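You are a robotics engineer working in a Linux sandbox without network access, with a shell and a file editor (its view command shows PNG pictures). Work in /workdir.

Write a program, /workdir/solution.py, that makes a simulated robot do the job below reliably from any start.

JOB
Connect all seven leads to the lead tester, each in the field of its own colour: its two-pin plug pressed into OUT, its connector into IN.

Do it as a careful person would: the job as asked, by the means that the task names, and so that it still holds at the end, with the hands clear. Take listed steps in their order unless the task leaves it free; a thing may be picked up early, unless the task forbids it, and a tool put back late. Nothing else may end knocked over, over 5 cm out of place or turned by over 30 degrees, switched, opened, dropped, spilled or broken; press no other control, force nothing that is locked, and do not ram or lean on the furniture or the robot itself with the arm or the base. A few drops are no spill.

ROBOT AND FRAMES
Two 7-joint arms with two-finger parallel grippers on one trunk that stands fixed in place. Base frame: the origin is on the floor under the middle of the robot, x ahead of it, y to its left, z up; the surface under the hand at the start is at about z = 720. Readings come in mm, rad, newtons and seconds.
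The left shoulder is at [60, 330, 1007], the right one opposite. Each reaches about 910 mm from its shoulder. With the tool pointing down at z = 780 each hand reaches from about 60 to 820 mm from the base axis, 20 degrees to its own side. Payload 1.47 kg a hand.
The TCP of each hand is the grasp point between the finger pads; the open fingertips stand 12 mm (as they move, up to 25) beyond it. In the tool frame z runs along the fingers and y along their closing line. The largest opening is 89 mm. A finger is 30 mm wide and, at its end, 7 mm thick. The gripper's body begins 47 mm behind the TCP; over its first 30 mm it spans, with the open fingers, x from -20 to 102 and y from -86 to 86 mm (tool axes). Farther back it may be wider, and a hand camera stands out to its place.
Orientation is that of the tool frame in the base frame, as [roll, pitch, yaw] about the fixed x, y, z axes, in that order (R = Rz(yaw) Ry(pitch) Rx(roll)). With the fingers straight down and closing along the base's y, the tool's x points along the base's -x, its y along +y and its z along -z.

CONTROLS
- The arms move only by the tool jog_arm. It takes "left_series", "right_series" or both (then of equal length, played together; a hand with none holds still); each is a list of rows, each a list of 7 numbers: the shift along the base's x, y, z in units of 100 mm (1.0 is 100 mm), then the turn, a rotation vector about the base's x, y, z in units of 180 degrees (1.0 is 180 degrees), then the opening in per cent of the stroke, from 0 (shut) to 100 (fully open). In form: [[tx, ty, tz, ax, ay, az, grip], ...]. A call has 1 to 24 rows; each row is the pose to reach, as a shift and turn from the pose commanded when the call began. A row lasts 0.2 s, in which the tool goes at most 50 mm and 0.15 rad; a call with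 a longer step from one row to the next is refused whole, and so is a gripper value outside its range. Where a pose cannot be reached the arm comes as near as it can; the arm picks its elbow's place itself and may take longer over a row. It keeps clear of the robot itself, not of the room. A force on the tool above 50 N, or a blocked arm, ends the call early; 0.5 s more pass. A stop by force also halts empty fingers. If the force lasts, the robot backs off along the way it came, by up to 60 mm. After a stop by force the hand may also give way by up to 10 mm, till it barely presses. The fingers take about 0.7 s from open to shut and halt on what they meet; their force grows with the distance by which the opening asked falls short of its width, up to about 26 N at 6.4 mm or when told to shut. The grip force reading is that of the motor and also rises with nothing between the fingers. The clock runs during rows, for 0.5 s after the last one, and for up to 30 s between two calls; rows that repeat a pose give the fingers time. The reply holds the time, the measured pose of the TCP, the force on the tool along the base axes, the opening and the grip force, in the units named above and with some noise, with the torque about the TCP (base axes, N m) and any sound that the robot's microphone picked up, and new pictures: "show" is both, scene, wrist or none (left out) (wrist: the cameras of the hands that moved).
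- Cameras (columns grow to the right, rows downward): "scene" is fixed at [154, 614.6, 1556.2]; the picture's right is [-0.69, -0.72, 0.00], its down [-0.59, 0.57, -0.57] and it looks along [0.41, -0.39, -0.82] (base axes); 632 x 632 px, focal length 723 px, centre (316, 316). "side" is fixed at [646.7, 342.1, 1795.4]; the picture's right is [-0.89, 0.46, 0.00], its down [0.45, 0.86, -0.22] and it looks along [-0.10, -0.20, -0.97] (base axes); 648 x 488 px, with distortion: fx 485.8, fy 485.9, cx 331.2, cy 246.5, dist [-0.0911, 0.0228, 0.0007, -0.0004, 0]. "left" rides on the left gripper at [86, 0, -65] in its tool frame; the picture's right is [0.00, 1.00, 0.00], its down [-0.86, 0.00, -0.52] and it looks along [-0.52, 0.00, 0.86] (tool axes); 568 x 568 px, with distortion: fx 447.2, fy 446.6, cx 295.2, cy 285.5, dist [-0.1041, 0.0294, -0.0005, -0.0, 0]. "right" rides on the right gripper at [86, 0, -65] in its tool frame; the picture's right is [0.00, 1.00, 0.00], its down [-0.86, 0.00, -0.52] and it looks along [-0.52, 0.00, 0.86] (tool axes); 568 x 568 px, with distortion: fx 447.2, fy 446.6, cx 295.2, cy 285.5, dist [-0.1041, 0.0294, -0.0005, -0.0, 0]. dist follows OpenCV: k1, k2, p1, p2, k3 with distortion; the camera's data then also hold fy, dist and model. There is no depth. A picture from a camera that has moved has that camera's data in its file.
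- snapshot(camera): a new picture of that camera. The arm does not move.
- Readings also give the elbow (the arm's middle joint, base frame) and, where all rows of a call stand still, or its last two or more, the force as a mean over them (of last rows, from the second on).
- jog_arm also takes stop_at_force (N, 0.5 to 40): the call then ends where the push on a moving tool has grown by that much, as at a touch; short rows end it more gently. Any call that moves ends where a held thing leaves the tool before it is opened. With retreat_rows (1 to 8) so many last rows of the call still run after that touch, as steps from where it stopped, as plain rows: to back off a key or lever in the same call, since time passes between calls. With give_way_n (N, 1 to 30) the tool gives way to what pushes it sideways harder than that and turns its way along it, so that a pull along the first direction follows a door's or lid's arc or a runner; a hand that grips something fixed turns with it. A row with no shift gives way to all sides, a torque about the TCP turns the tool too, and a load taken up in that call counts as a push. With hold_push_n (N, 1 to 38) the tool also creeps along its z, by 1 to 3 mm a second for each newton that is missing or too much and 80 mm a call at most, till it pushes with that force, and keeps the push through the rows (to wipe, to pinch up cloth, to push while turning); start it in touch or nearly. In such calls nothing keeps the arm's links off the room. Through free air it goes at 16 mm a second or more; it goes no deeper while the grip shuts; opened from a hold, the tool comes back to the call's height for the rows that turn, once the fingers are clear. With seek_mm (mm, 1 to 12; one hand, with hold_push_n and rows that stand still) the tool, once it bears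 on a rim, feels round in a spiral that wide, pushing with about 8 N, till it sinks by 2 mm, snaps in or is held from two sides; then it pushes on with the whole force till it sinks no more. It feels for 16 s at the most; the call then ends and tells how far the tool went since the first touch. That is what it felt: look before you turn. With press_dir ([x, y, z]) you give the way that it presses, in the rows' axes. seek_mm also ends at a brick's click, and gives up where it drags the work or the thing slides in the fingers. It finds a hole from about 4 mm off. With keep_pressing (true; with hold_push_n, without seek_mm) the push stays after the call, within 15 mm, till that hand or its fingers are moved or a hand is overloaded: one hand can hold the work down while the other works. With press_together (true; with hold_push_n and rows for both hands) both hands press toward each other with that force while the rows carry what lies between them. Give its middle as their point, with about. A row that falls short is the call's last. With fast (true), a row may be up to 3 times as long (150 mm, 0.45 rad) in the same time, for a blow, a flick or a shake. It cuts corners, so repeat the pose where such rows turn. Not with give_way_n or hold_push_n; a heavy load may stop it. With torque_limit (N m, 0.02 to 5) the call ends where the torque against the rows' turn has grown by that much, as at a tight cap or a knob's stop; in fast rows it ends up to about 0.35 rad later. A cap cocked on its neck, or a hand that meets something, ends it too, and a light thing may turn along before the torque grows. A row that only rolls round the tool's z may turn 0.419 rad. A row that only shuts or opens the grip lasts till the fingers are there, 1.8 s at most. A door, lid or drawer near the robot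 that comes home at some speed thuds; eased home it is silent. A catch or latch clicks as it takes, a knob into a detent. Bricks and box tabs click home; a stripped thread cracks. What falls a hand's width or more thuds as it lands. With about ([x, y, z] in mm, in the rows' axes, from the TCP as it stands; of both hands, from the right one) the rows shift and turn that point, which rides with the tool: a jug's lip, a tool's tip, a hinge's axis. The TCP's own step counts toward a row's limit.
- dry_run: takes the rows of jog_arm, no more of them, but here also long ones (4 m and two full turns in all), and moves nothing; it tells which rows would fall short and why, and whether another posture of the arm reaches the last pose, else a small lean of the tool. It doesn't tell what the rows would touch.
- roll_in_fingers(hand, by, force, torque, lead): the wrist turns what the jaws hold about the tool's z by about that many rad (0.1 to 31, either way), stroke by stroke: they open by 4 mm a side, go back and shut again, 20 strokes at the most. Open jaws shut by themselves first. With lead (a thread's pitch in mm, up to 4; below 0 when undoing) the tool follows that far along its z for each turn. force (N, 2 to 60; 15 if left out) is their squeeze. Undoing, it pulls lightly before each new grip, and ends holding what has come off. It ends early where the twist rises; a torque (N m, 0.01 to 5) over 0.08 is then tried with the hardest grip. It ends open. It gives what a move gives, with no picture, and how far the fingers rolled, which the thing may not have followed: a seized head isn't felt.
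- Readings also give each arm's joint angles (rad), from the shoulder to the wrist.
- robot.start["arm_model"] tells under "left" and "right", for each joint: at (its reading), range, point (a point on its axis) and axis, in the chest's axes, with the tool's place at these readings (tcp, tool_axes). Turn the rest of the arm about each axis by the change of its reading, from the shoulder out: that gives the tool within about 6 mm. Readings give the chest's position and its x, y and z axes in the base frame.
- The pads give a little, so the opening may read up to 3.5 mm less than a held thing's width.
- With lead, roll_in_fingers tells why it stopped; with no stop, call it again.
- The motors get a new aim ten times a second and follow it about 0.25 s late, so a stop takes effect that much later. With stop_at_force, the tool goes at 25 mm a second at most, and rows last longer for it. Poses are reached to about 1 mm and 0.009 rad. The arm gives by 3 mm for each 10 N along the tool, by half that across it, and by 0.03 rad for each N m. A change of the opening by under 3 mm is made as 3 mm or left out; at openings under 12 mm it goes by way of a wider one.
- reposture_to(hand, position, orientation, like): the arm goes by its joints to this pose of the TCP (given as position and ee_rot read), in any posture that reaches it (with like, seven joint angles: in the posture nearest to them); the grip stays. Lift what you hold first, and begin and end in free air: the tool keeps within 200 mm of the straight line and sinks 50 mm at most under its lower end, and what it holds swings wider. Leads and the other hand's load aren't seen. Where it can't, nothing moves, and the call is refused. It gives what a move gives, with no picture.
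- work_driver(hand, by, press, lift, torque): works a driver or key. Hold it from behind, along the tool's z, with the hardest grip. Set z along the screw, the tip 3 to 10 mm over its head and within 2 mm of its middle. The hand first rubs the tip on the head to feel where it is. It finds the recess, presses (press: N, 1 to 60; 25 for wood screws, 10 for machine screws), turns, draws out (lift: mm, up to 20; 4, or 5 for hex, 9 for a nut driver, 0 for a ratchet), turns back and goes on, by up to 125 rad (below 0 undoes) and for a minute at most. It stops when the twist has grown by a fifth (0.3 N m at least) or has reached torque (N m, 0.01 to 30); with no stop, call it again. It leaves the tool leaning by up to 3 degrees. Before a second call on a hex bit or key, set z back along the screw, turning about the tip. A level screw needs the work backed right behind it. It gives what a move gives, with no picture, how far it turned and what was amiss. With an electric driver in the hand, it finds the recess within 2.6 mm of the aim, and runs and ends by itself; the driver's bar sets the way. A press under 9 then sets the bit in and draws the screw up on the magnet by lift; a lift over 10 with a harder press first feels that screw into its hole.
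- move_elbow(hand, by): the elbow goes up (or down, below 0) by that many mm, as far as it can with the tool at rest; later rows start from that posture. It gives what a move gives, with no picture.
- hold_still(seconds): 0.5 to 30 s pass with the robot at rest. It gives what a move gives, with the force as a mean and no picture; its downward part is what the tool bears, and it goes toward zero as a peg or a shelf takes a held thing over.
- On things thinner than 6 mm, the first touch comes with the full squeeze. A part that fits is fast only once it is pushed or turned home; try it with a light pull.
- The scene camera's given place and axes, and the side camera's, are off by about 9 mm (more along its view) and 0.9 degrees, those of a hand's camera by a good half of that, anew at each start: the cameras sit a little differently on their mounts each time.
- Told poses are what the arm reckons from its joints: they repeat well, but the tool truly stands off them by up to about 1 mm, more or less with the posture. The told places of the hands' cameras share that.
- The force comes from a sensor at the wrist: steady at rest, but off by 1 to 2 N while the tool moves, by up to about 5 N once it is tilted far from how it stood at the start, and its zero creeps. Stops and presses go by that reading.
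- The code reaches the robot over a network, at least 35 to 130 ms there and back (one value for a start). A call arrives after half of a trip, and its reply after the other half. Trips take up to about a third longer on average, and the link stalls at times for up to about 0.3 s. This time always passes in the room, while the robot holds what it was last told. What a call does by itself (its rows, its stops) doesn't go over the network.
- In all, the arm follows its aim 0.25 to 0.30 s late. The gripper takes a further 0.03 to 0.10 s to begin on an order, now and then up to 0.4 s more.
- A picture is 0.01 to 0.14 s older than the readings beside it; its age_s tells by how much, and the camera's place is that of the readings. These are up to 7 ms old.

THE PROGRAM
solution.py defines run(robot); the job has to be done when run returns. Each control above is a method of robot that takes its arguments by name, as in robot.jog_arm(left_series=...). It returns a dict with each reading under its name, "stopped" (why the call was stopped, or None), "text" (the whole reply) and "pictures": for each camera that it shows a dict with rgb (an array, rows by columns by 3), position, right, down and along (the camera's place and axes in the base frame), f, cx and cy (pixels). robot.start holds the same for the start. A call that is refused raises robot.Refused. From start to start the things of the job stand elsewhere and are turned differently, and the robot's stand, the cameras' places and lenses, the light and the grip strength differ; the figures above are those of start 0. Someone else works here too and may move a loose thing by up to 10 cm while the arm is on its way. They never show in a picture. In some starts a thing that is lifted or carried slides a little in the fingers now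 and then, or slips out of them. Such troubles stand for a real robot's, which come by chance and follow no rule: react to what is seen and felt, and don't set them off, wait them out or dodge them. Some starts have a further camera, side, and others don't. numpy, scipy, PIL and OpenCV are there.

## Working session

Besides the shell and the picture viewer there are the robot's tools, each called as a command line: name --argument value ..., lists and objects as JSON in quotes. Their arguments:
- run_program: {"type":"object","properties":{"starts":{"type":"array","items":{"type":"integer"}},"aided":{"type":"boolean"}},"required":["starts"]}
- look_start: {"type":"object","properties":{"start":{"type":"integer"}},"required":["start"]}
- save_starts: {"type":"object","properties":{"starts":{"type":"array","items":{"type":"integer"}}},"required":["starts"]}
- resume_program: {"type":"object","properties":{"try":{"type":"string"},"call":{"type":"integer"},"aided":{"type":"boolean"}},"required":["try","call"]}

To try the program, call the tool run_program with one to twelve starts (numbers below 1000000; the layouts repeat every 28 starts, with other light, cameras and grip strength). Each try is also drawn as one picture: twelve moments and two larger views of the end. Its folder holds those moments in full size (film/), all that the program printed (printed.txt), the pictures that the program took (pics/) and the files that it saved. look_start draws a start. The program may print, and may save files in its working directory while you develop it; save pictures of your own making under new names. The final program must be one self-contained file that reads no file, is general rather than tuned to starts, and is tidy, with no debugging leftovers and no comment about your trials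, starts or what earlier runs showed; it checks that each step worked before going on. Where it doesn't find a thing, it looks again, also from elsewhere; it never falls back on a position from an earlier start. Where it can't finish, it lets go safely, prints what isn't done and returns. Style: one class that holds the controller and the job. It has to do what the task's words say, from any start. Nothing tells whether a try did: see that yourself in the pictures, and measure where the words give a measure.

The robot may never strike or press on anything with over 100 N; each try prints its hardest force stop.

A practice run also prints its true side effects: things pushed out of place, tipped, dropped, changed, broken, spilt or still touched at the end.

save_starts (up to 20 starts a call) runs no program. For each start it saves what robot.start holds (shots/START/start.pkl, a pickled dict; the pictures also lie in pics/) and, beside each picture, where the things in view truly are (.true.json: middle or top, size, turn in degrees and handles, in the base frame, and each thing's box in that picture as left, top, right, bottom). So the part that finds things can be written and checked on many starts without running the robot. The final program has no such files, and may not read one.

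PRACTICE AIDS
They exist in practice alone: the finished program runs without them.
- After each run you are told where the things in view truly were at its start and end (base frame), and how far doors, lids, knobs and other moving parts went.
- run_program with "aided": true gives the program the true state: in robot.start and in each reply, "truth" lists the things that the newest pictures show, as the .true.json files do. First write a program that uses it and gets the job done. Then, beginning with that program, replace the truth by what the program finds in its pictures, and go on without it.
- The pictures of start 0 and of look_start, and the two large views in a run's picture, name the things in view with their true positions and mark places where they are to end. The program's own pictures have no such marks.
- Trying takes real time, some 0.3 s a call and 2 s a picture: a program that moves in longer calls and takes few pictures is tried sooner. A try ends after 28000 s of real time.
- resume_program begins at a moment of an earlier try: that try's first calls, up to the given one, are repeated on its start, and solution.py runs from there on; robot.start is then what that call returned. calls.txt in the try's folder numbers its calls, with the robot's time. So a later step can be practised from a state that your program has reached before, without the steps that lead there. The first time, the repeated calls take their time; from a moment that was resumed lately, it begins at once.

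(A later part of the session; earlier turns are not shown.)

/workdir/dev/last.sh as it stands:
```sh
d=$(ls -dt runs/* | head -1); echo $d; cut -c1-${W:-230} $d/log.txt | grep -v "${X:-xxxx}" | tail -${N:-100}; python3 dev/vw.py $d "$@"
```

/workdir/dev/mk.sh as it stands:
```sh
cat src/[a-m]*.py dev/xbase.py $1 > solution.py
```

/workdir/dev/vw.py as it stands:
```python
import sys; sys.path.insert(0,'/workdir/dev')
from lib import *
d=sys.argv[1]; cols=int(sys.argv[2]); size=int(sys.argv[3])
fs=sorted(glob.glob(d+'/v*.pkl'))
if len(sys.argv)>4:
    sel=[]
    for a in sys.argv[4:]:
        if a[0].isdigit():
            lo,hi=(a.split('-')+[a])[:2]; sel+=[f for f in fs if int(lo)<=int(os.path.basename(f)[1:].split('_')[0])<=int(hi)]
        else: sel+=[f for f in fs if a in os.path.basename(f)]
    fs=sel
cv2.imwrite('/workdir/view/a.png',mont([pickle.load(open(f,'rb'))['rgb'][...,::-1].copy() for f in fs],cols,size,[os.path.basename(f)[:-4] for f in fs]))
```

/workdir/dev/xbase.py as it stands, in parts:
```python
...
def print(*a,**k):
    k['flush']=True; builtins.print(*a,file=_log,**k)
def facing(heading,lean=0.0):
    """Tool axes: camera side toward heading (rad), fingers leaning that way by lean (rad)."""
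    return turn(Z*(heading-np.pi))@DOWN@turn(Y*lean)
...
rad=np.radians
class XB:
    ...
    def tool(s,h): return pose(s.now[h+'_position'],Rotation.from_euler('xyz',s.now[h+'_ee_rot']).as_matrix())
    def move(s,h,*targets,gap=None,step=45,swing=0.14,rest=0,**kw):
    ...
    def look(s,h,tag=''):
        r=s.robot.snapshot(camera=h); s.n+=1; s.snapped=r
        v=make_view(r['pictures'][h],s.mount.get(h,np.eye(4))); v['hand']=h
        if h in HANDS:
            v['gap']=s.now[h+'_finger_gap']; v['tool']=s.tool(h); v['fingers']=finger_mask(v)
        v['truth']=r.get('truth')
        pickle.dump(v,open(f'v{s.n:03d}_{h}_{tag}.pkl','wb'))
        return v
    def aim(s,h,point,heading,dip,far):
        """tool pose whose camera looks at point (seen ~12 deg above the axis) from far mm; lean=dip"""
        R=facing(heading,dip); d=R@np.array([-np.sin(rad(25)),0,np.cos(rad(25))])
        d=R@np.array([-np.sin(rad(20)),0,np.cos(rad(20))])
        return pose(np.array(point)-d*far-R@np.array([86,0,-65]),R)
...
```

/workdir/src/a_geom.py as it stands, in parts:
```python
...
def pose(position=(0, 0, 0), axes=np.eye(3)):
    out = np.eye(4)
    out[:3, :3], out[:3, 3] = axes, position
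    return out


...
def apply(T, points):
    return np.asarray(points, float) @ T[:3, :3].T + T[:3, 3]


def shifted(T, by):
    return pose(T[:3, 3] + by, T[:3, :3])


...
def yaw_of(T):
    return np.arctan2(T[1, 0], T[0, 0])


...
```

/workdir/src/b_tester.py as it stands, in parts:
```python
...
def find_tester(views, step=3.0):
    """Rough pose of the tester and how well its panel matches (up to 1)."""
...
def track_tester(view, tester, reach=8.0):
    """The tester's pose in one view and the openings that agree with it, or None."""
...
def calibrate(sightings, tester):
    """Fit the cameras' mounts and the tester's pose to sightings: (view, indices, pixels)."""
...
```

```bash
cd /workdir; sh dev/last.sh 4 450 3-20
```

```text
runs/007_start0
left n=12 t=3.2 real=1.1 p=[429.7 500.3 929.7] err=[-0.3  0.3 -0.3] [-0.004 -0.004 -0.001] F=[0.0, 0.0, -0.1] gap=88.9 q=[ 0.58 -0.33 -0.88  2.38 -0.5   0.99 -1.57]  
right n=13 t=6.4 real=0.9 p=[ 449.3 -119.5  868.3] err=[-0.  -0.8  0.3] [-0.002  0.003 -0.004] F=[1.9, -0.4, -2.9] gap=45.2 q=[-0.11  0.11  0.23  2.42  1.24  1.   -2.4 ]  
right n=3 t=7.6 real=0.4 p=[ 449.9 -117.9  767.8] err=[ 0.6  0.8 -0.2] [ 0.003 -0.002  0.004] F=[1.9, -0.3, -2.2] gap=45.2 q=[-0.1   0.42  0.24  2.36  1.36  0.89 -2.67]  
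right n=1 t=9.0 real=0.4 p=[ 448.3 -119.2  747.7] err=[-1.  -0.5 -0.3] [ 0.002 -0.002  0.004] F=[1.9, -0.1, -2.5] gap=45.2 q=[-0.1   0.48  0.24  2.34  1.39  0.87 -2.72]  
right n=1 t=10.0 real=0.5 p=[ 448.4 -119.2  747.6] err=[ 0.1  0.  -0.1] [-0.002 -0.    -0.002] F=[1.94, -0.17, -2.62] gap=28.1 q=[-0.1   0.48  0.24  2.34  1.39  0.87 -2.72]  
right n=19 t=14.5 real=3.2 p=[299.1 -17.4 838.1] err=[-0.2  1.3  0.1] [0.    0.002 0.003] F=[1.8, -0.5, -3.3] gap=28.1 q=[ 0.13 -0.1   0.49  2.77  1.81  0.81 -2.56]  
right n=16 t=18.4 real=2.7 p=[427.3  35.2 864.8] err=[ 1.1 -1.1  0.7] [0.005 0.001 0.002] F=[0.6, -1.2, -1.9] gap=28.1 q=[ 0.34  0.15  0.5   2.33 -1.23  0.45 -1.42]  
right n=14 t=22.0 real=2.6 p=[551.4 189.9 843.4] err=[-0.9  0.3 -0.7] [0.005 0.001 0.002] F=[0.7, -1.5, -1.9] gap=28.1 q=[ 0.54  0.78  0.47  1.5  -1.18  0.73 -1.65]  
right n=1 t=23.0 real=0.6 p=[552.6 188.8 827.6] err=[ 0.3 -0.8  0.5] [-0.002 -0.006 -0.   ] F=[0.4, -1.4, -1.8] gap=28.1 q=[ 0.55  0.81  0.45  1.5  -1.21  0.71 -1.62]  
right n=1 t=23.8 real=0.6 p=[552.6 190.6 825.3] err=[0.3 1.  0.2] [-0.002  0.009  0.001] F=[0.9, -1.0, -1.5] gap=28.1 q=[ 0.55  0.82  0.46  1.48 -1.19  0.72 -1.64]  
right n=8 t=26.0 real=1.5 p=[551.8 189.5 816.5] err=[-0.5 -0.1  6.4] [-0.002 -0.006  0.001] F=[1.2, -1.1, -1.4] gap=28.1 q=[ 0.56  0.83  0.44  1.49 -1.22  0.7  -1.6 ] stopped in row 8 (right hand): the force on the tool changed by
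{'name': 'white lead plug', 'centre': [573.0, 193.0, 799.0], 'size': [29.0, 15.0, 54.0], 'yaw': 99.0, 'tilt': 0, 'foot_top_z': [771.0, 826.0]}
right n=11 t=29.1 real=1.8 p=[552.8 190.1 802.3] err=[  1.    0.6 -14.2] [ 0.004 -0.016 -0.005] F=[-5.85, -10.27, 16.58] gap=28.1 q=[ 0.58  0.85  0.41  1.48 -1.26  0.68 -1.56]  
{'name': 'white lead plug', 'centre': [573.0, 193.0, 785.0], 'size': [29.0, 15.0, 54.0], 'yaw': 100.0, 'tilt': 2, 'foot_top_z': [758.0, 813.0]}
['time_s: 29.1', 'heard: snap']
right n=11 t=31.9 real=1.4 p=[552.8 190.1 802.3] err=[0. 0. 0.] [0. 0. 0.] F=[-8.74, -13.96, 24.71] gap=28.1 q=[ 0.58  0.86  0.41  1.48 -1.26  0.68 -1.56]  
{'name': 'white lead plug', 'centre': [573.0, 193.0, 785.0], 'size': [29.0, 15.0, 54.0], 'yaw': 100.0, 'tilt': 2, 'foot_top_z': [758.0, 813.0]}
['time_s: 31.9']
right n=1 t=33.8 real=0.9 p=[552.8 190.1 802.2] err=[ 0.   0.  -0.1] [0. 0. 0.] F=[0.79, -1.35, -1.28] gap=38.0 q=[ 0.58  0.85  0.4   1.49 -1.26  0.68 -1.56]  
right n=5 t=35.4 real=0.4 p=[510.7 182.  837.6] err=[ -1.3  -1.4 -21.1] [-0.004  0.016 -0.001] F=[0.9, -1.5, -2.0] gap=38.0 q=[ 0.57  0.7   0.45  1.65 -1.21  0.71 -1.54]  
right n=3 t=36.8 real=0.3 p=[461.5 132.7 918.2] err=[0.8 0.7 0.6] [0.001 0.002 0.001] F=[0.6, -1.0, -1.7] gap=38.0 q=[ 0.45  0.35  0.55  1.94 -1.04  0.7  -1.61]  
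{'name': 'white lead connector', 'centre': [511.0, -43.0, 744.0], 'size': [21.0, 14.0, 52.0], 'yaw': -110.0, 'tilt': 46, 'foot_top_z': [717.0, 771.0]}
```

View /workdir/view/a.png

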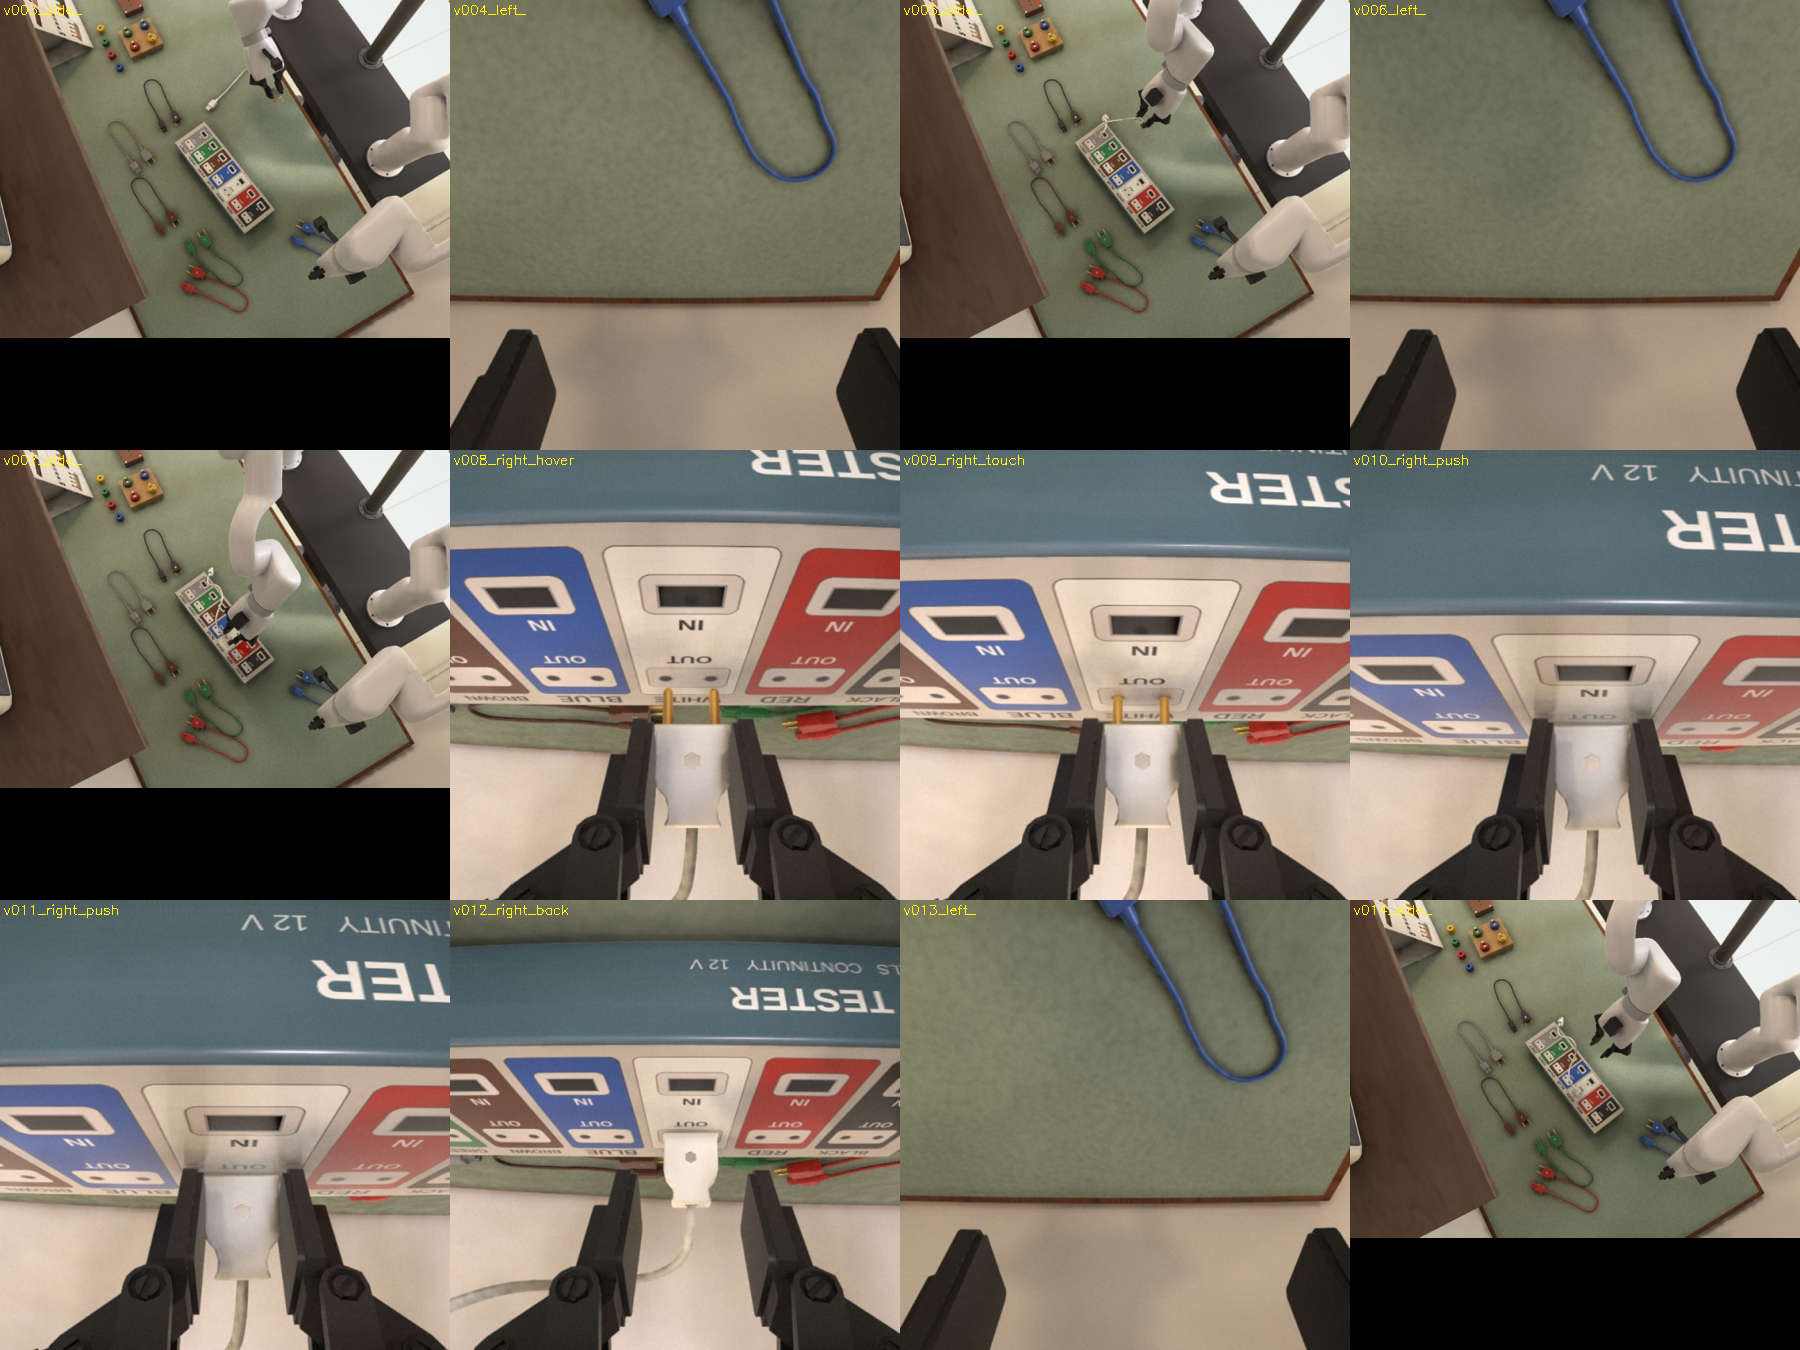

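```bash
cd /workdir; cat > dev/e6.py <<'E'
def run(robot):
    b=XB(robot)
    sight=[]; vs=[]
    q={}
    for h,k in(('left',1),('right',-1)):
        b.move(h,pose([380,k*300,1080],facing(np.pi+k*rad(25))),gap=89)
    for h,k in(('left',1),('right',-1)):
        for x,y,hd,ln in((380,300,25,0),(520,290,25,-10),(520,60,0,-10),(370,60,0,0)):
            b.move(h,pose([x,k*y+(40 if y<100 else 0),1060],facing(np.pi+k*rad(hd),rad(ln)))); vs.append(b.look(h,'survey'))
        b.move(h,pose([380,k*300,1080],facing(np.pi+k*rad(25))))
    T,sc=find_tester(vs); print('tester',T[:3,3],np.degrees(yaw_of(T)),sc)
    for h,k in(('left',1),('right',-1)):
        c=apply(T,[-28,k*70,0])
        for hd,lean,far in((10,0,260),(10,-35,200),(60,25,200),(100,50,190)):
            b.move(h,b.aim(h,c,np.pi+k*rad(hd),rad(lean),far)); v=b.look(h,'cal')
            r=track_tester(v,T,14.)
            if r is None: print('none'); continue
            sight.append((v,r[1],r[2]))
        b.move(h,shifted(b.tool(h),Z*80)); b.move(h,pose([380,k*300,1080],facing(np.pi+k*rad(25))))
    T,b.mount=calibrate(sight,T); pickle.dump((T,b.mount),open('cal.pkl','wb'))
    tr={t['name']:t for t in robot.start['truth']}
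    for h,k,names in(('left',1,('blue lead plug','green lead','red lead plug')),('right',-1,('white lead plug','black lead plug','grey'))):
        for n in names:
            if n=='grey': c=np.array(tr['black lead plug']['centre']); c[0]=780
            elif n=='green lead': c=np.mean(sorted(tr[n]['corners'],key=lambda p:p[1])[:2],0)-Y*27
            else: c=np.array(tr[n]['centre'])+X*20
            if c[0]<700:
                b.move(h,b.aim(h,c,np.pi+k*rad(20),0,240),gap=50); b.look(h,n[:4])
                b.move(h,b.aim(h,c,np.pi+k*rad(90),rad(35),190),gap=50); b.look(h,n[:4])
            else:
                b.move(h,b.aim(h,c,np.pi+k*rad(20),0,300),gap=50); b.look(h,n[:4])
                b.move(h,b.aim(h,c,np.pi+k*rad(10),rad(-15),200),gap=50); b.look(h,n[:4])
        b.move(h,pose([380,k*300,1080],facing(np.pi+k*rad(25))))
E
sh dev/mk.sh dev/e6.py
```

```text
(no output)
```

run_program --starts '[5,8,11,13,26,27]' --aided true

```text
start 5: the program ran to its end; ended at 81 s after 66 calls; force stops 0; side effects: none; picture: runs/008_start5/film.png
truly, at the start (base frame, mm): black lead middle [782.0, -166.0, 723.0]; black lead plug middle [718.0, -74.0, 727.0], turned 22.0 degrees; black lead connector middle [767.0, -57.0, 727.0], turned 22.0 degrees; red lead middle [773.0, 397.0, 723.0]; red lead plug middle [724.0, 295.0, 727.0], turned 168.0 degrees; red lead connector middle [776.0, 286.0, 727.0], turned 168.0 degrees; white lead middle [375.0, -267.0, 723.0]; white lead plug middle [389.0, -156.0, 727.0], turned -20.0 degrees; white lead connector middle [437.0, -175.0, 727.0], turned -20.0 degrees; blue lead middle [519.0, 461.0, 723.0]; blue lead plug middle [499.0, 351.0, 727.0], turned -177.0 degrees; blue lead connector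 middle [551.0, 356.0, 727.0], turned -177.0 degrees; brown lead middle [817.0, 18.0, 723.0]; brown lead plug middle [740.0, 100.0, 727.0], turned 30.0 degrees; brown lead connector middle [786.0, 124.0, 727.0], turned 30.0 degrees; green lead middle [612.0, 488.0, 723.0]
truly, at the end (base frame, mm): black lead middle [782.0, -166.0, 723.0]; black lead plug middle [718.0, -74.0, 727.0], turned 22.0 degrees; black lead connector middle [767.0, -57.0, 727.0], turned 22.0 degrees; red lead middle [773.0, 397.0, 723.0]; red lead plug middle [724.0, 295.0, 727.0], turned 168.0 degrees; red lead connector middle [776.0, 286.0, 727.0], turned 168.0 degrees; white lead middle [375.0, -267.0, 723.0]; white lead plug middle [389.0, -156.0, 727.0], turned -20.0 degrees; white lead connector middle [437.0, -175.0, 727.0], turned -20.0 degrees; blue lead middle [519.0, 461.0, 723.0]; blue lead plug middle [499.0, 351.0, 727.0], turned -177.0 degrees; blue lead connector middle [551.0, 356.0, 727.0], turned -177.0 degrees; brown lead middle [817.0, 18.0, 723.0]; brown lead plug middle [740.0, 100.0, 727.0], turned 30.0 degrees; brown lead connector middle [786.0, 124.0, 727.0], turned 30.0 degrees; green lead middle [612.0, 488.0, 723.0]

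start 8: the program ran to its end; ended at 79 s after 66 calls; force stops 0; side effects: none; picture: runs/008_start8/film.png
truly, at the start (base frame, mm): black lead middle [704.0, -223.0, 724.0]; black lead plug middle [676.0, -122.0, 727.0], turned 11.0 degrees; black lead connector middle [727.0, -114.0, 727.0], turned 11.0 degrees; red lead middle [729.0, 424.0, 723.0]; red lead plug middle [736.0, 312.0, 727.0], turned -163.0 degrees; red lead connector middle [785.0, 329.0, 727.0], turned -163.0 degrees; white lead middle [542.0, -320.0, 723.0]; white lead plug middle [494.0, -218.0, 727.0], turned 12.0 degrees; white lead connector middle [545.0, -209.0, 727.0], turned 12.0 degrees; blue lead middle [409.0, 352.0, 723.0]; blue lead plug middle [392.0, 242.0, 727.0], turned -176.0 degrees; blue lead connector middle [443.0, 248.0, 727.0], turned -176.0 degrees; brown lead middle [750.0, 29.0, 723.0]; brown lead plug middle [683.0, 118.0, 727.0], turned 24.0 degrees; brown lead connector middle [731.0, 138.0, 727.0], turned 24.0 degrees; green lead middle [628.0, 408.0, 723.0]
truly, at the end (base frame, mm): black lead middle [704.0, -223.0, 724.0]; black lead plug middle [676.0, -122.0, 727.0], turned 11.0 degrees; black lead connector middle [727.0, -114.0, 727.0], turned 11.0 degrees; red lead middle [729.0, 424.0, 723.0]; red lead plug middle [736.0, 312.0, 727.0], turned -163.0 degrees; red lead connector middle [785.0, 329.0, 727.0], turned -163.0 degrees; white lead middle [542.0, -320.0, 723.0]; white lead plug middle [494.0, -218.0, 727.0], turned 12.0 degrees; white lead connector middle [545.0, -209.0, 727.0], turned 12.0 degrees; blue lead middle [409.0, 352.0, 723.0]; blue lead plug middle [392.0, 242.0, 727.0], turned -176.0 degrees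; blue lead connector middle [443.0, 248.0, 727.0], turned -176.0 degrees; brown lead middle [750.0, 29.0, 723.0]; brown lead plug middle [683.0, 118.0, 727.0], turned 24.0 degrees; brown lead connector middle [731.0, 138.0, 727.0], turned 24.0 degrees; green lead middle [628.0, 408.0, 723.0]

start 11: the program ran to its end; ended at 84 s after 66 calls; force stops 0; side effects: none; picture: runs/008_start11/film.png
truly, at the start (base frame, mm): black lead middle [629.0, -314.0, 723.0]; black lead plug middle [601.0, -206.0, 727.0], turned 1.0 degrees; black lead connector middle [653.0, -207.0, 727.0], turned 1.0 degrees; red lead middle [725.0, 428.0, 723.0]; red lead plug middle [726.0, 316.0, 727.0], turned -166.0 degrees; red lead connector middle [776.0, 331.0, 727.0], turned -166.0 degrees; white lead middle [397.0, -313.0, 723.0]; white lead plug middle [412.0, -203.0, 727.0], turned -21.0 degrees; white lead connector middle [460.0, -223.0, 727.0], turned -21.0 degrees; blue lead middle [453.0, 430.0, 723.0]; blue lead plug middle [431.0, 320.0, 727.0], turned -178.0 degrees; blue lead connector middle [483.0, 324.0, 727.0], turned -178.0 degrees; brown lead middle [704.0, -28.0, 723.0]; brown lead plug middle [708.0, 84.0, 727.0], turned -15.0 degrees; brown lead connector middle [758.0, 68.0, 727.0], turned -15.0 degrees; green lead middle [699.0, 308.0, 723.0]
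truly, at the end (base frame, mm): black lead middle [629.0, -314.0, 723.0]; black lead plug middle [601.0, -206.0, 727.0], turned 1.0 degrees; black lead connector middle [653.0, -207.0, 727.0], turned 1.0 degrees; red lead middle [725.0, 428.0, 723.0]; red lead plug middle [726.0, 316.0, 727.0], turned -166.0 degrees; red lead connector middle [776.0, 331.0, 727.0], turned -166.0 degrees; white lead middle [397.0, -313.0, 723.0]; white lead plug middle [412.0, -203.0, 727.0], turned -21.0 degrees; white lead connector middle [460.0, -223.0, 727.0], turned -21.0 degrees; blue lead middle [453.0, 430.0, 723.0]; blue lead plug middle [431.0, 320.0, 727.0], turned -178.0 degrees; blue lead connector middle [483.0, 324.0, 727.0], turned -178.0 degrees; brown lead middle [704.0, -28.0, 723.0]; brown lead plug middle [708.0, 84.0, 727.0], turned -15.0 degrees; brown lead connector middle [758.0, 68.0, 727.0], turned -15.0 degrees; green lead middle [699.0, 308.0, 723.0]

start 13: the program ran to its end; ended at 74 s after 66 calls; force stops 0; side effects: none; picture: runs/008_start13/film.png
truly, at the start (base frame, mm): black lead middle [746.0, -175.0, 723.0]; black lead plug middle [704.0, -71.0, 727.0], turned 9.0 degrees; black lead connector middle [756.0, -65.0, 727.0], turned 11.0 degrees; red lead middle [734.0, 464.0, 723.0]; red lead plug middle [733.0, 352.0, 727.0], turned -167.0 degrees; red lead connector middle [784.0, 366.0, 727.0], turned -167.0 degrees; white lead middle [484.0, -284.0, 723.0]; white lead plug middle [488.0, -172.0, 727.0], turned -15.0 degrees; white lead connector middle [538.0, -188.0, 727.0], turned -15.0 degrees; blue lead middle [435.0, 478.0, 723.0]; blue lead plug middle [414.0, 368.0, 727.0], turned -177.0 degrees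; blue lead connector middle [466.0, 373.0, 727.0], turned -177.0 degrees; brown lead middle [775.0, 67.0, 723.0]; brown lead plug middle [754.0, 177.0, 727.0], turned -2.0 degrees; brown lead connector middle [806.0, 173.0, 727.0], turned -2.0 degrees; green lead middle [624.0, 467.0, 723.0]
truly, at the end (base frame, mm): black lead middle [746.0, -175.0, 723.0]; black lead plug middle [704.0, -71.0, 727.0], turned 9.0 degrees; black lead connector middle [756.0, -65.0, 727.0], turned 11.0 degrees; red lead middle [734.0, 464.0, 723.0]; red lead plug middle [733.0, 352.0, 727.0], turned -167.0 degrees; red lead connector middle [784.0, 366.0, 727.0], turned -167.0 degrees; white lead middle [484.0, -284.0, 723.0]; white lead plug middle [488.0, -172.0, 727.0], turned -15.0 degrees; white lead connector middle [538.0, -188.0, 727.0], turned -15.0 degrees; blue lead middle [435.0, 478.0, 723.0]; blue lead plug middle [414.0, 368.0, 727.0], turned -177.0 degrees; blue lead connector middle [466.0, 373.0, 727.0], turned -177.0 degrees; brown lead middle [775.0, 67.0, 723.0]; brown lead plug middle [754.0, 177.0, 727.0], turned -2.0 degrees; brown lead connector middle [806.0, 173.0, 727.0], turned -2.0 degrees; green lead middle [624.0, 467.0, 723.0]

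start 26: the program ran to its end; ended at 80 s after 66 calls; force stops 0; side effects: none; picture: runs/008_start26/film.png
truly, at the start (base frame, mm): black lead middle [628.0, -371.0, 724.0]; black lead plug middle [605.0, -261.0, 727.0], turned -2.0 degrees; black lead connector middle [659.0, -265.0, 728.0], turned -3.0 degrees; red lead middle [696.0, 308.0, 723.0]; red lead plug middle [742.0, 205.0, 727.0], turned -142.0 degrees; red lead connector middle [782.0, 239.0, 727.0], turned -142.0 degrees; white lead middle [391.0, -284.0, 723.0]; white lead plug middle [384.0, -173.0, 727.0], turned -10.0 degrees; white lead connector middle [435.0, -183.0, 727.0], turned -10.0 degrees; blue lead middle [332.0, 199.0, 723.0]; blue lead plug middle [374.0, 95.0, 727.0], turned -145.0 degrees; blue lead connector middle [415.0, 127.0, 727.0], turned -145.0 degrees; brown lead middle [739.0, -90.0, 723.0]; brown lead plug middle [742.0, 5.0, 727.0], turned -9.0 degrees; brown lead connector middle [793.0, -6.0, 727.0], turned -9.0 degrees; green lead middle [561.0, 332.0, 723.0]
truly, at the end (base frame, mm): black lead middle [628.0, -371.0, 724.0]; black lead plug middle [605.0, -261.0, 727.0], turned -2.0 degrees; black lead connector middle [659.0, -265.0, 728.0], turned -3.0 degrees; red lead middle [696.0, 308.0, 723.0]; red lead plug middle [742.0, 205.0, 727.0], turned -142.0 degrees; red lead connector middle [782.0, 239.0, 727.0], turned -142.0 degrees; white lead middle [391.0, -284.0, 723.0]; white lead plug middle [384.0, -173.0, 727.0], turned -10.0 degrees; white lead connector middle [435.0, -183.0, 727.0], turned -10.0 degrees; blue lead middle [332.0, 199.0, 723.0]; blue lead plug middle [374.0, 95.0, 727.0], turned -145.0 degrees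; blue lead connector middle [415.0, 127.0, 727.0], turned -145.0 degrees; brown lead middle [739.0, -90.0, 723.0]; brown lead plug middle [742.0, 5.0, 727.0], turned -9.0 degrees; brown lead connector middle [793.0, -6.0, 727.0], turned -9.0 degrees; green lead middle [561.0, 332.0, 723.0]

start 27: the program ran to its end; ended at 84 s after 66 calls; force stops 0; side effects: none; picture: runs/008_start27/film.png
truly, at the start (base frame, mm): black lead middle [630.0, -324.0, 723.0]; black lead plug middle [604.0, -215.0, 727.0], turned 0.0 degrees; black lead connector middle [656.0, -217.0, 727.0], turned 0.0 degrees; red lead middle [781.0, 280.0, 723.0]; red lead plug middle [819.0, 174.0, 727.0], turned -147.0 degrees; red lead connector middle [861.0, 204.0, 727.0], turned -147.0 degrees; white lead middle [478.0, -335.0, 723.0]; white lead plug middle [469.0, -223.0, 727.0], turned -9.0 degrees; white lead connector middle [520.0, -233.0, 727.0], turned -9.0 degrees; blue lead middle [511.0, 255.0, 723.0]; blue lead plug middle [425.0, 184.0, 727.0], turned 143.0 degrees; blue lead connector middle [467.0, 154.0, 727.0], turned 143.0 degrees; brown lead middle [755.0, 19.0, 723.0]; brown lead plug middle [704.0, 119.0, 727.0], turned 14.0 degrees; brown lead connector middle [755.0, 130.0, 727.0], turned 14.0 degrees; green lead middle [715.0, 371.0, 724.0]
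truly, at the end (base frame, mm): black lead middle [630.0, -324.0, 723.0]; black lead plug middle [604.0, -215.0, 727.0], turned 0.0 degrees; black lead connector middle [656.0, -217.0, 727.0], turned 0.0 degrees; red lead middle [781.0, 280.0, 723.0]; red lead plug middle [819.0, 174.0, 727.0], turned -147.0 degrees; red lead connector middle [861.0, 204.0, 727.0], turned -147.0 degrees; white lead middle [478.0, -335.0, 723.0]; white lead plug middle [469.0, -223.0, 727.0], turned -9.0 degrees; white lead connector middle [520.0, -233.0, 727.0], turned -9.0 degrees; blue lead middle [511.0, 255.0, 723.0]; blue lead plug middle [425.0, 184.0, 727.0], turned 143.0 degrees; blue lead connector middle [467.0, 154.0, 727.0], turned 143.0 degrees; brown lead middle [755.0, 19.0, 723.0]; brown lead plug middle [704.0, 119.0, 727.0], turned 14.0 degrees; brown lead connector middle [755.0, 130.0, 727.0], turned 14.0 degrees; green lead middle [715.0, 371.0, 724.0]
```

```bash
cd /workdir && ls . src dev runs && wc -l src/* dev/* && cat src/a_geom.py src/a2_hand.py
```

```text
.:
dev
pics
runs
shots
solution.py
src
start0
view

dev:
base.py
cam.py
e1.py
e2.py
e3.py
e4.py
e5.py
e6.py
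last.sh
lib.py
m1.py
m2.py
m3.py
mk.sh
mont.py
overview.py
t1.py
t2.py
t3.py
vw.py
xbase.py

runs:
003_start0
004_start0
005_start0
005_start4
006_start0
007_start0
008_start11
008_start13
008_start26
008_start27
008_start5
008_start8

src:
a2_hand.py
a_geom.py
b_tester.py
c_arm.py
   37 src/a2_hand.py
  112 src/a_geom.py
  147 src/b_tester.py
   26 src/c_arm.py
   47 dev/base.py
   29 dev/cam.py
   15 dev/e1.py
   23 dev/e2.py
    2 dev/e3.py
   15 dev/e4.py
   11 dev/e5.py
   33 dev/e6.py
    1 dev/last.sh
   10 dev/lib.py
   20 dev/m1.py
   23 dev/m2.py
   12 dev/m3.py
    1 dev/mk.sh
   15 dev/mont.py
   10 dev/overview.py
   15 dev/t1.py
   27 dev/t2.py
   32 dev/t3.py
   12 dev/vw.py
   92 dev/xbase.py
  767 total
import numpy as np
import cv2
from scipy.optimize import least_squares
from scipy.spatial.transform import Rotation

X, Y, Z = np.eye(3)
HANDS = ('left', 'right')
DOWN = np.diag([-1.0, 1.0, -1.0])
TABLE = 720.0


# ---------------------------------------------------------------- geometry
# A pose is a 4 x 4 matrix in mm.

def turn(vector):
    return cv2.Rodrigues(np.asarray(vector, float))[0]


def turn_vector(matrix):
    return Rotation.from_matrix(matrix[:3, :3]).as_rotvec()


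def pose(position=(0, 0, 0), axes=np.eye(3)):
    out = np.eye(4)
    out[:3, :3], out[:3, 3] = axes, position
    return out


def inverse(T):
    return pose(-T[:3, :3].T @ T[:3, 3], T[:3, :3].T)


def apply(T, points):
    return np.asarray(points, float) @ T[:3, :3].T + T[:3, 3]


def shifted(T, by):
    return pose(T[:3, 3] + by, T[:3, :3])


def small_move(six):
    return pose(six[:3], turn(six[3:6]))


def flat_pose(x, y, z, yaw):
    return pose((x, y, z), turn(Z * yaw))


def yaw_of(T):
    return np.arctan2(T[1, 0], T[0, 0])


def unit(vector):
    return vector / max(np.linalg.norm(vector), 1e-9)


def distance(A, B):
    """How far two poses are apart: mm and rad."""
    return np.linalg.norm(A[:3, 3] - B[:3, 3]), np.linalg.norm(turn_vector(A @ inverse(B)))


# ---------------------------------------------------------------- cameras
# A view is a dict: the picture, the lens, and the camera's pose as told and as calibrated.

def make_view(picture, mount=np.eye(4)):
    u, _, vt = np.linalg.svd(np.array([picture[k] for k in ('right', 'down', 'along')], float).T)
    told = pose(picture['position'], u @ vt)
    return {'rgb': np.ascontiguousarray(picture['rgb']), 'told': told, 'pose': told @ mount,
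            'f': np.array([picture['f'], picture.get('fy', picture['f'])], float),
            'c': np.array([picture['cx'], picture['cy']], float),
            'dist': np.array(picture.get('dist', np.zeros(5)), float)}


def project(view, points, camera=None):
    """Pixels of points in the base frame; what lies far outside the picture gets -1000."""
    q = apply(inverse(view['pose'] if camera is None else camera), points)
    depth = np.maximum(q[..., 2], 1e-3)
    x, y = np.clip(q[..., 0] / depth, -9, 9), np.clip(q[..., 1] / depth, -9, 9)
    k1, k2, p1, p2, k3 = view['dist']
    r = x * x + y * y
    radial = 1 + r * (k1 + r * (k2 + r * k3))
    out = np.stack([x * radial + 2 * p1 * x * y + p2 * (r + 2 * x * x),
                    y * radial + p1 * (r + 2 * y * y) + 2 * p2 * x * y], -1) * view['f'] + view['c']
    return np.where(r[..., None] < 2.0, out, -1000.0)


def inside(view, pixels, margin=2):
    height, width = view['rgb'].shape[:2]
    return ((pixels >= margin) & (pixels <= np.array([width, height]) - 1 - margin)).all(-1)


def sample(image, pixels):
    pixels = pixels.astype(np.float32)
    return cv2.remap(image, pixels[..., 0], pixels[..., 1], cv2.INTER_LINEAR, borderMode=cv2.BORDER_REPLICATE)


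def grid(x0, x1, y0, y1, step):
    """Points of a plane's patch; rows run along x and columns along y."""
    x, y = np.meshgrid(np.arange(x0, x1 + step / 2, step), np.arange(y0, y1 + step / 2, step), indexing='ij')
    return np.stack([x, y, np.zeros_like(x)], -1)


def peak(score):
    """Place (row, column; between the cells) and height of a map's maximum."""
    at = np.array(np.unravel_index(np.argmax(score), score.shape))
    fine = at.astype(float)
    for axis, step in enumerate(np.eye(2, dtype=int)):
        if 0 < at[axis] < score.shape[axis] - 1:
            a, b, c = score[tuple(at - step)], score[tuple(at)], score[tuple(at + step)]
            fine[axis] += 0.5 * (a - c) / min(a - 2 * b + c, -1e-9)
    return fine, float(score[tuple(at)])


# ---------------------------------------------------------------- the hand

def tip_length(gap):
    """How far the fingertips stand beyond the TCP at an opening."""
    return 12.0 + np.sqrt(55.0 ** 2 - (gap / 2 - 9.0) ** 2) - 42.0


def box_corners(x0, x1, y0, y1, z0, z1):
    return np.array([(x, y, z) for x in (x0, x1) for y in (y0, y1) for z in (z0, z1)], float)


def finger_blocks(gap):
    """Convex blocks (tool frame) that hold the fingers and their links."""
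    tip, half = tip_length(gap), gap / 2
    blocks = [box_corners(-15, 15, half, half + 7, tip - 45, tip),
              box_corners(-13, 13, half, half + 14, tip - 50, tip - 14),
              np.vstack([box_corners(-14, 14, half, half + 22, tip - 50, tip - 36),
                         box_corners(-14, 14, half, half + 42, tip - 66, tip - 56)])]
    return blocks + [block * (1, -1, 1) for block in blocks]


def finger_mask(view, margin=7):
    """Pixels that the hand's own fingers may cover."""
    mask = np.zeros(view['rgb'].shape[:2], np.uint8)
    for block in finger_blocks(view['gap']):
        q = apply(inverse(view['pose']) @ view['tool'], block)
        flat = q[:, :2] / np.maximum(q[:, 2:], 5)
        flat *= 1 + view['dist'][0] * np.minimum((flat ** 2).sum(1, keepdims=True), 0.8)
        cv2.fillConvexPoly(mask, cv2.convexHull(np.round(flat * view['f'] + view['c']).astype(np.int32)), 1)
    return cv2.dilate(mask, np.ones((2 * margin + 1,) * 2, np.uint8))


def open_sight(view, pixels):
    """True where pixels lie in the picture and not on the fingers."""
    return inside(view, pixels) & (sample(view['fingers'], pixels) == 0)
```

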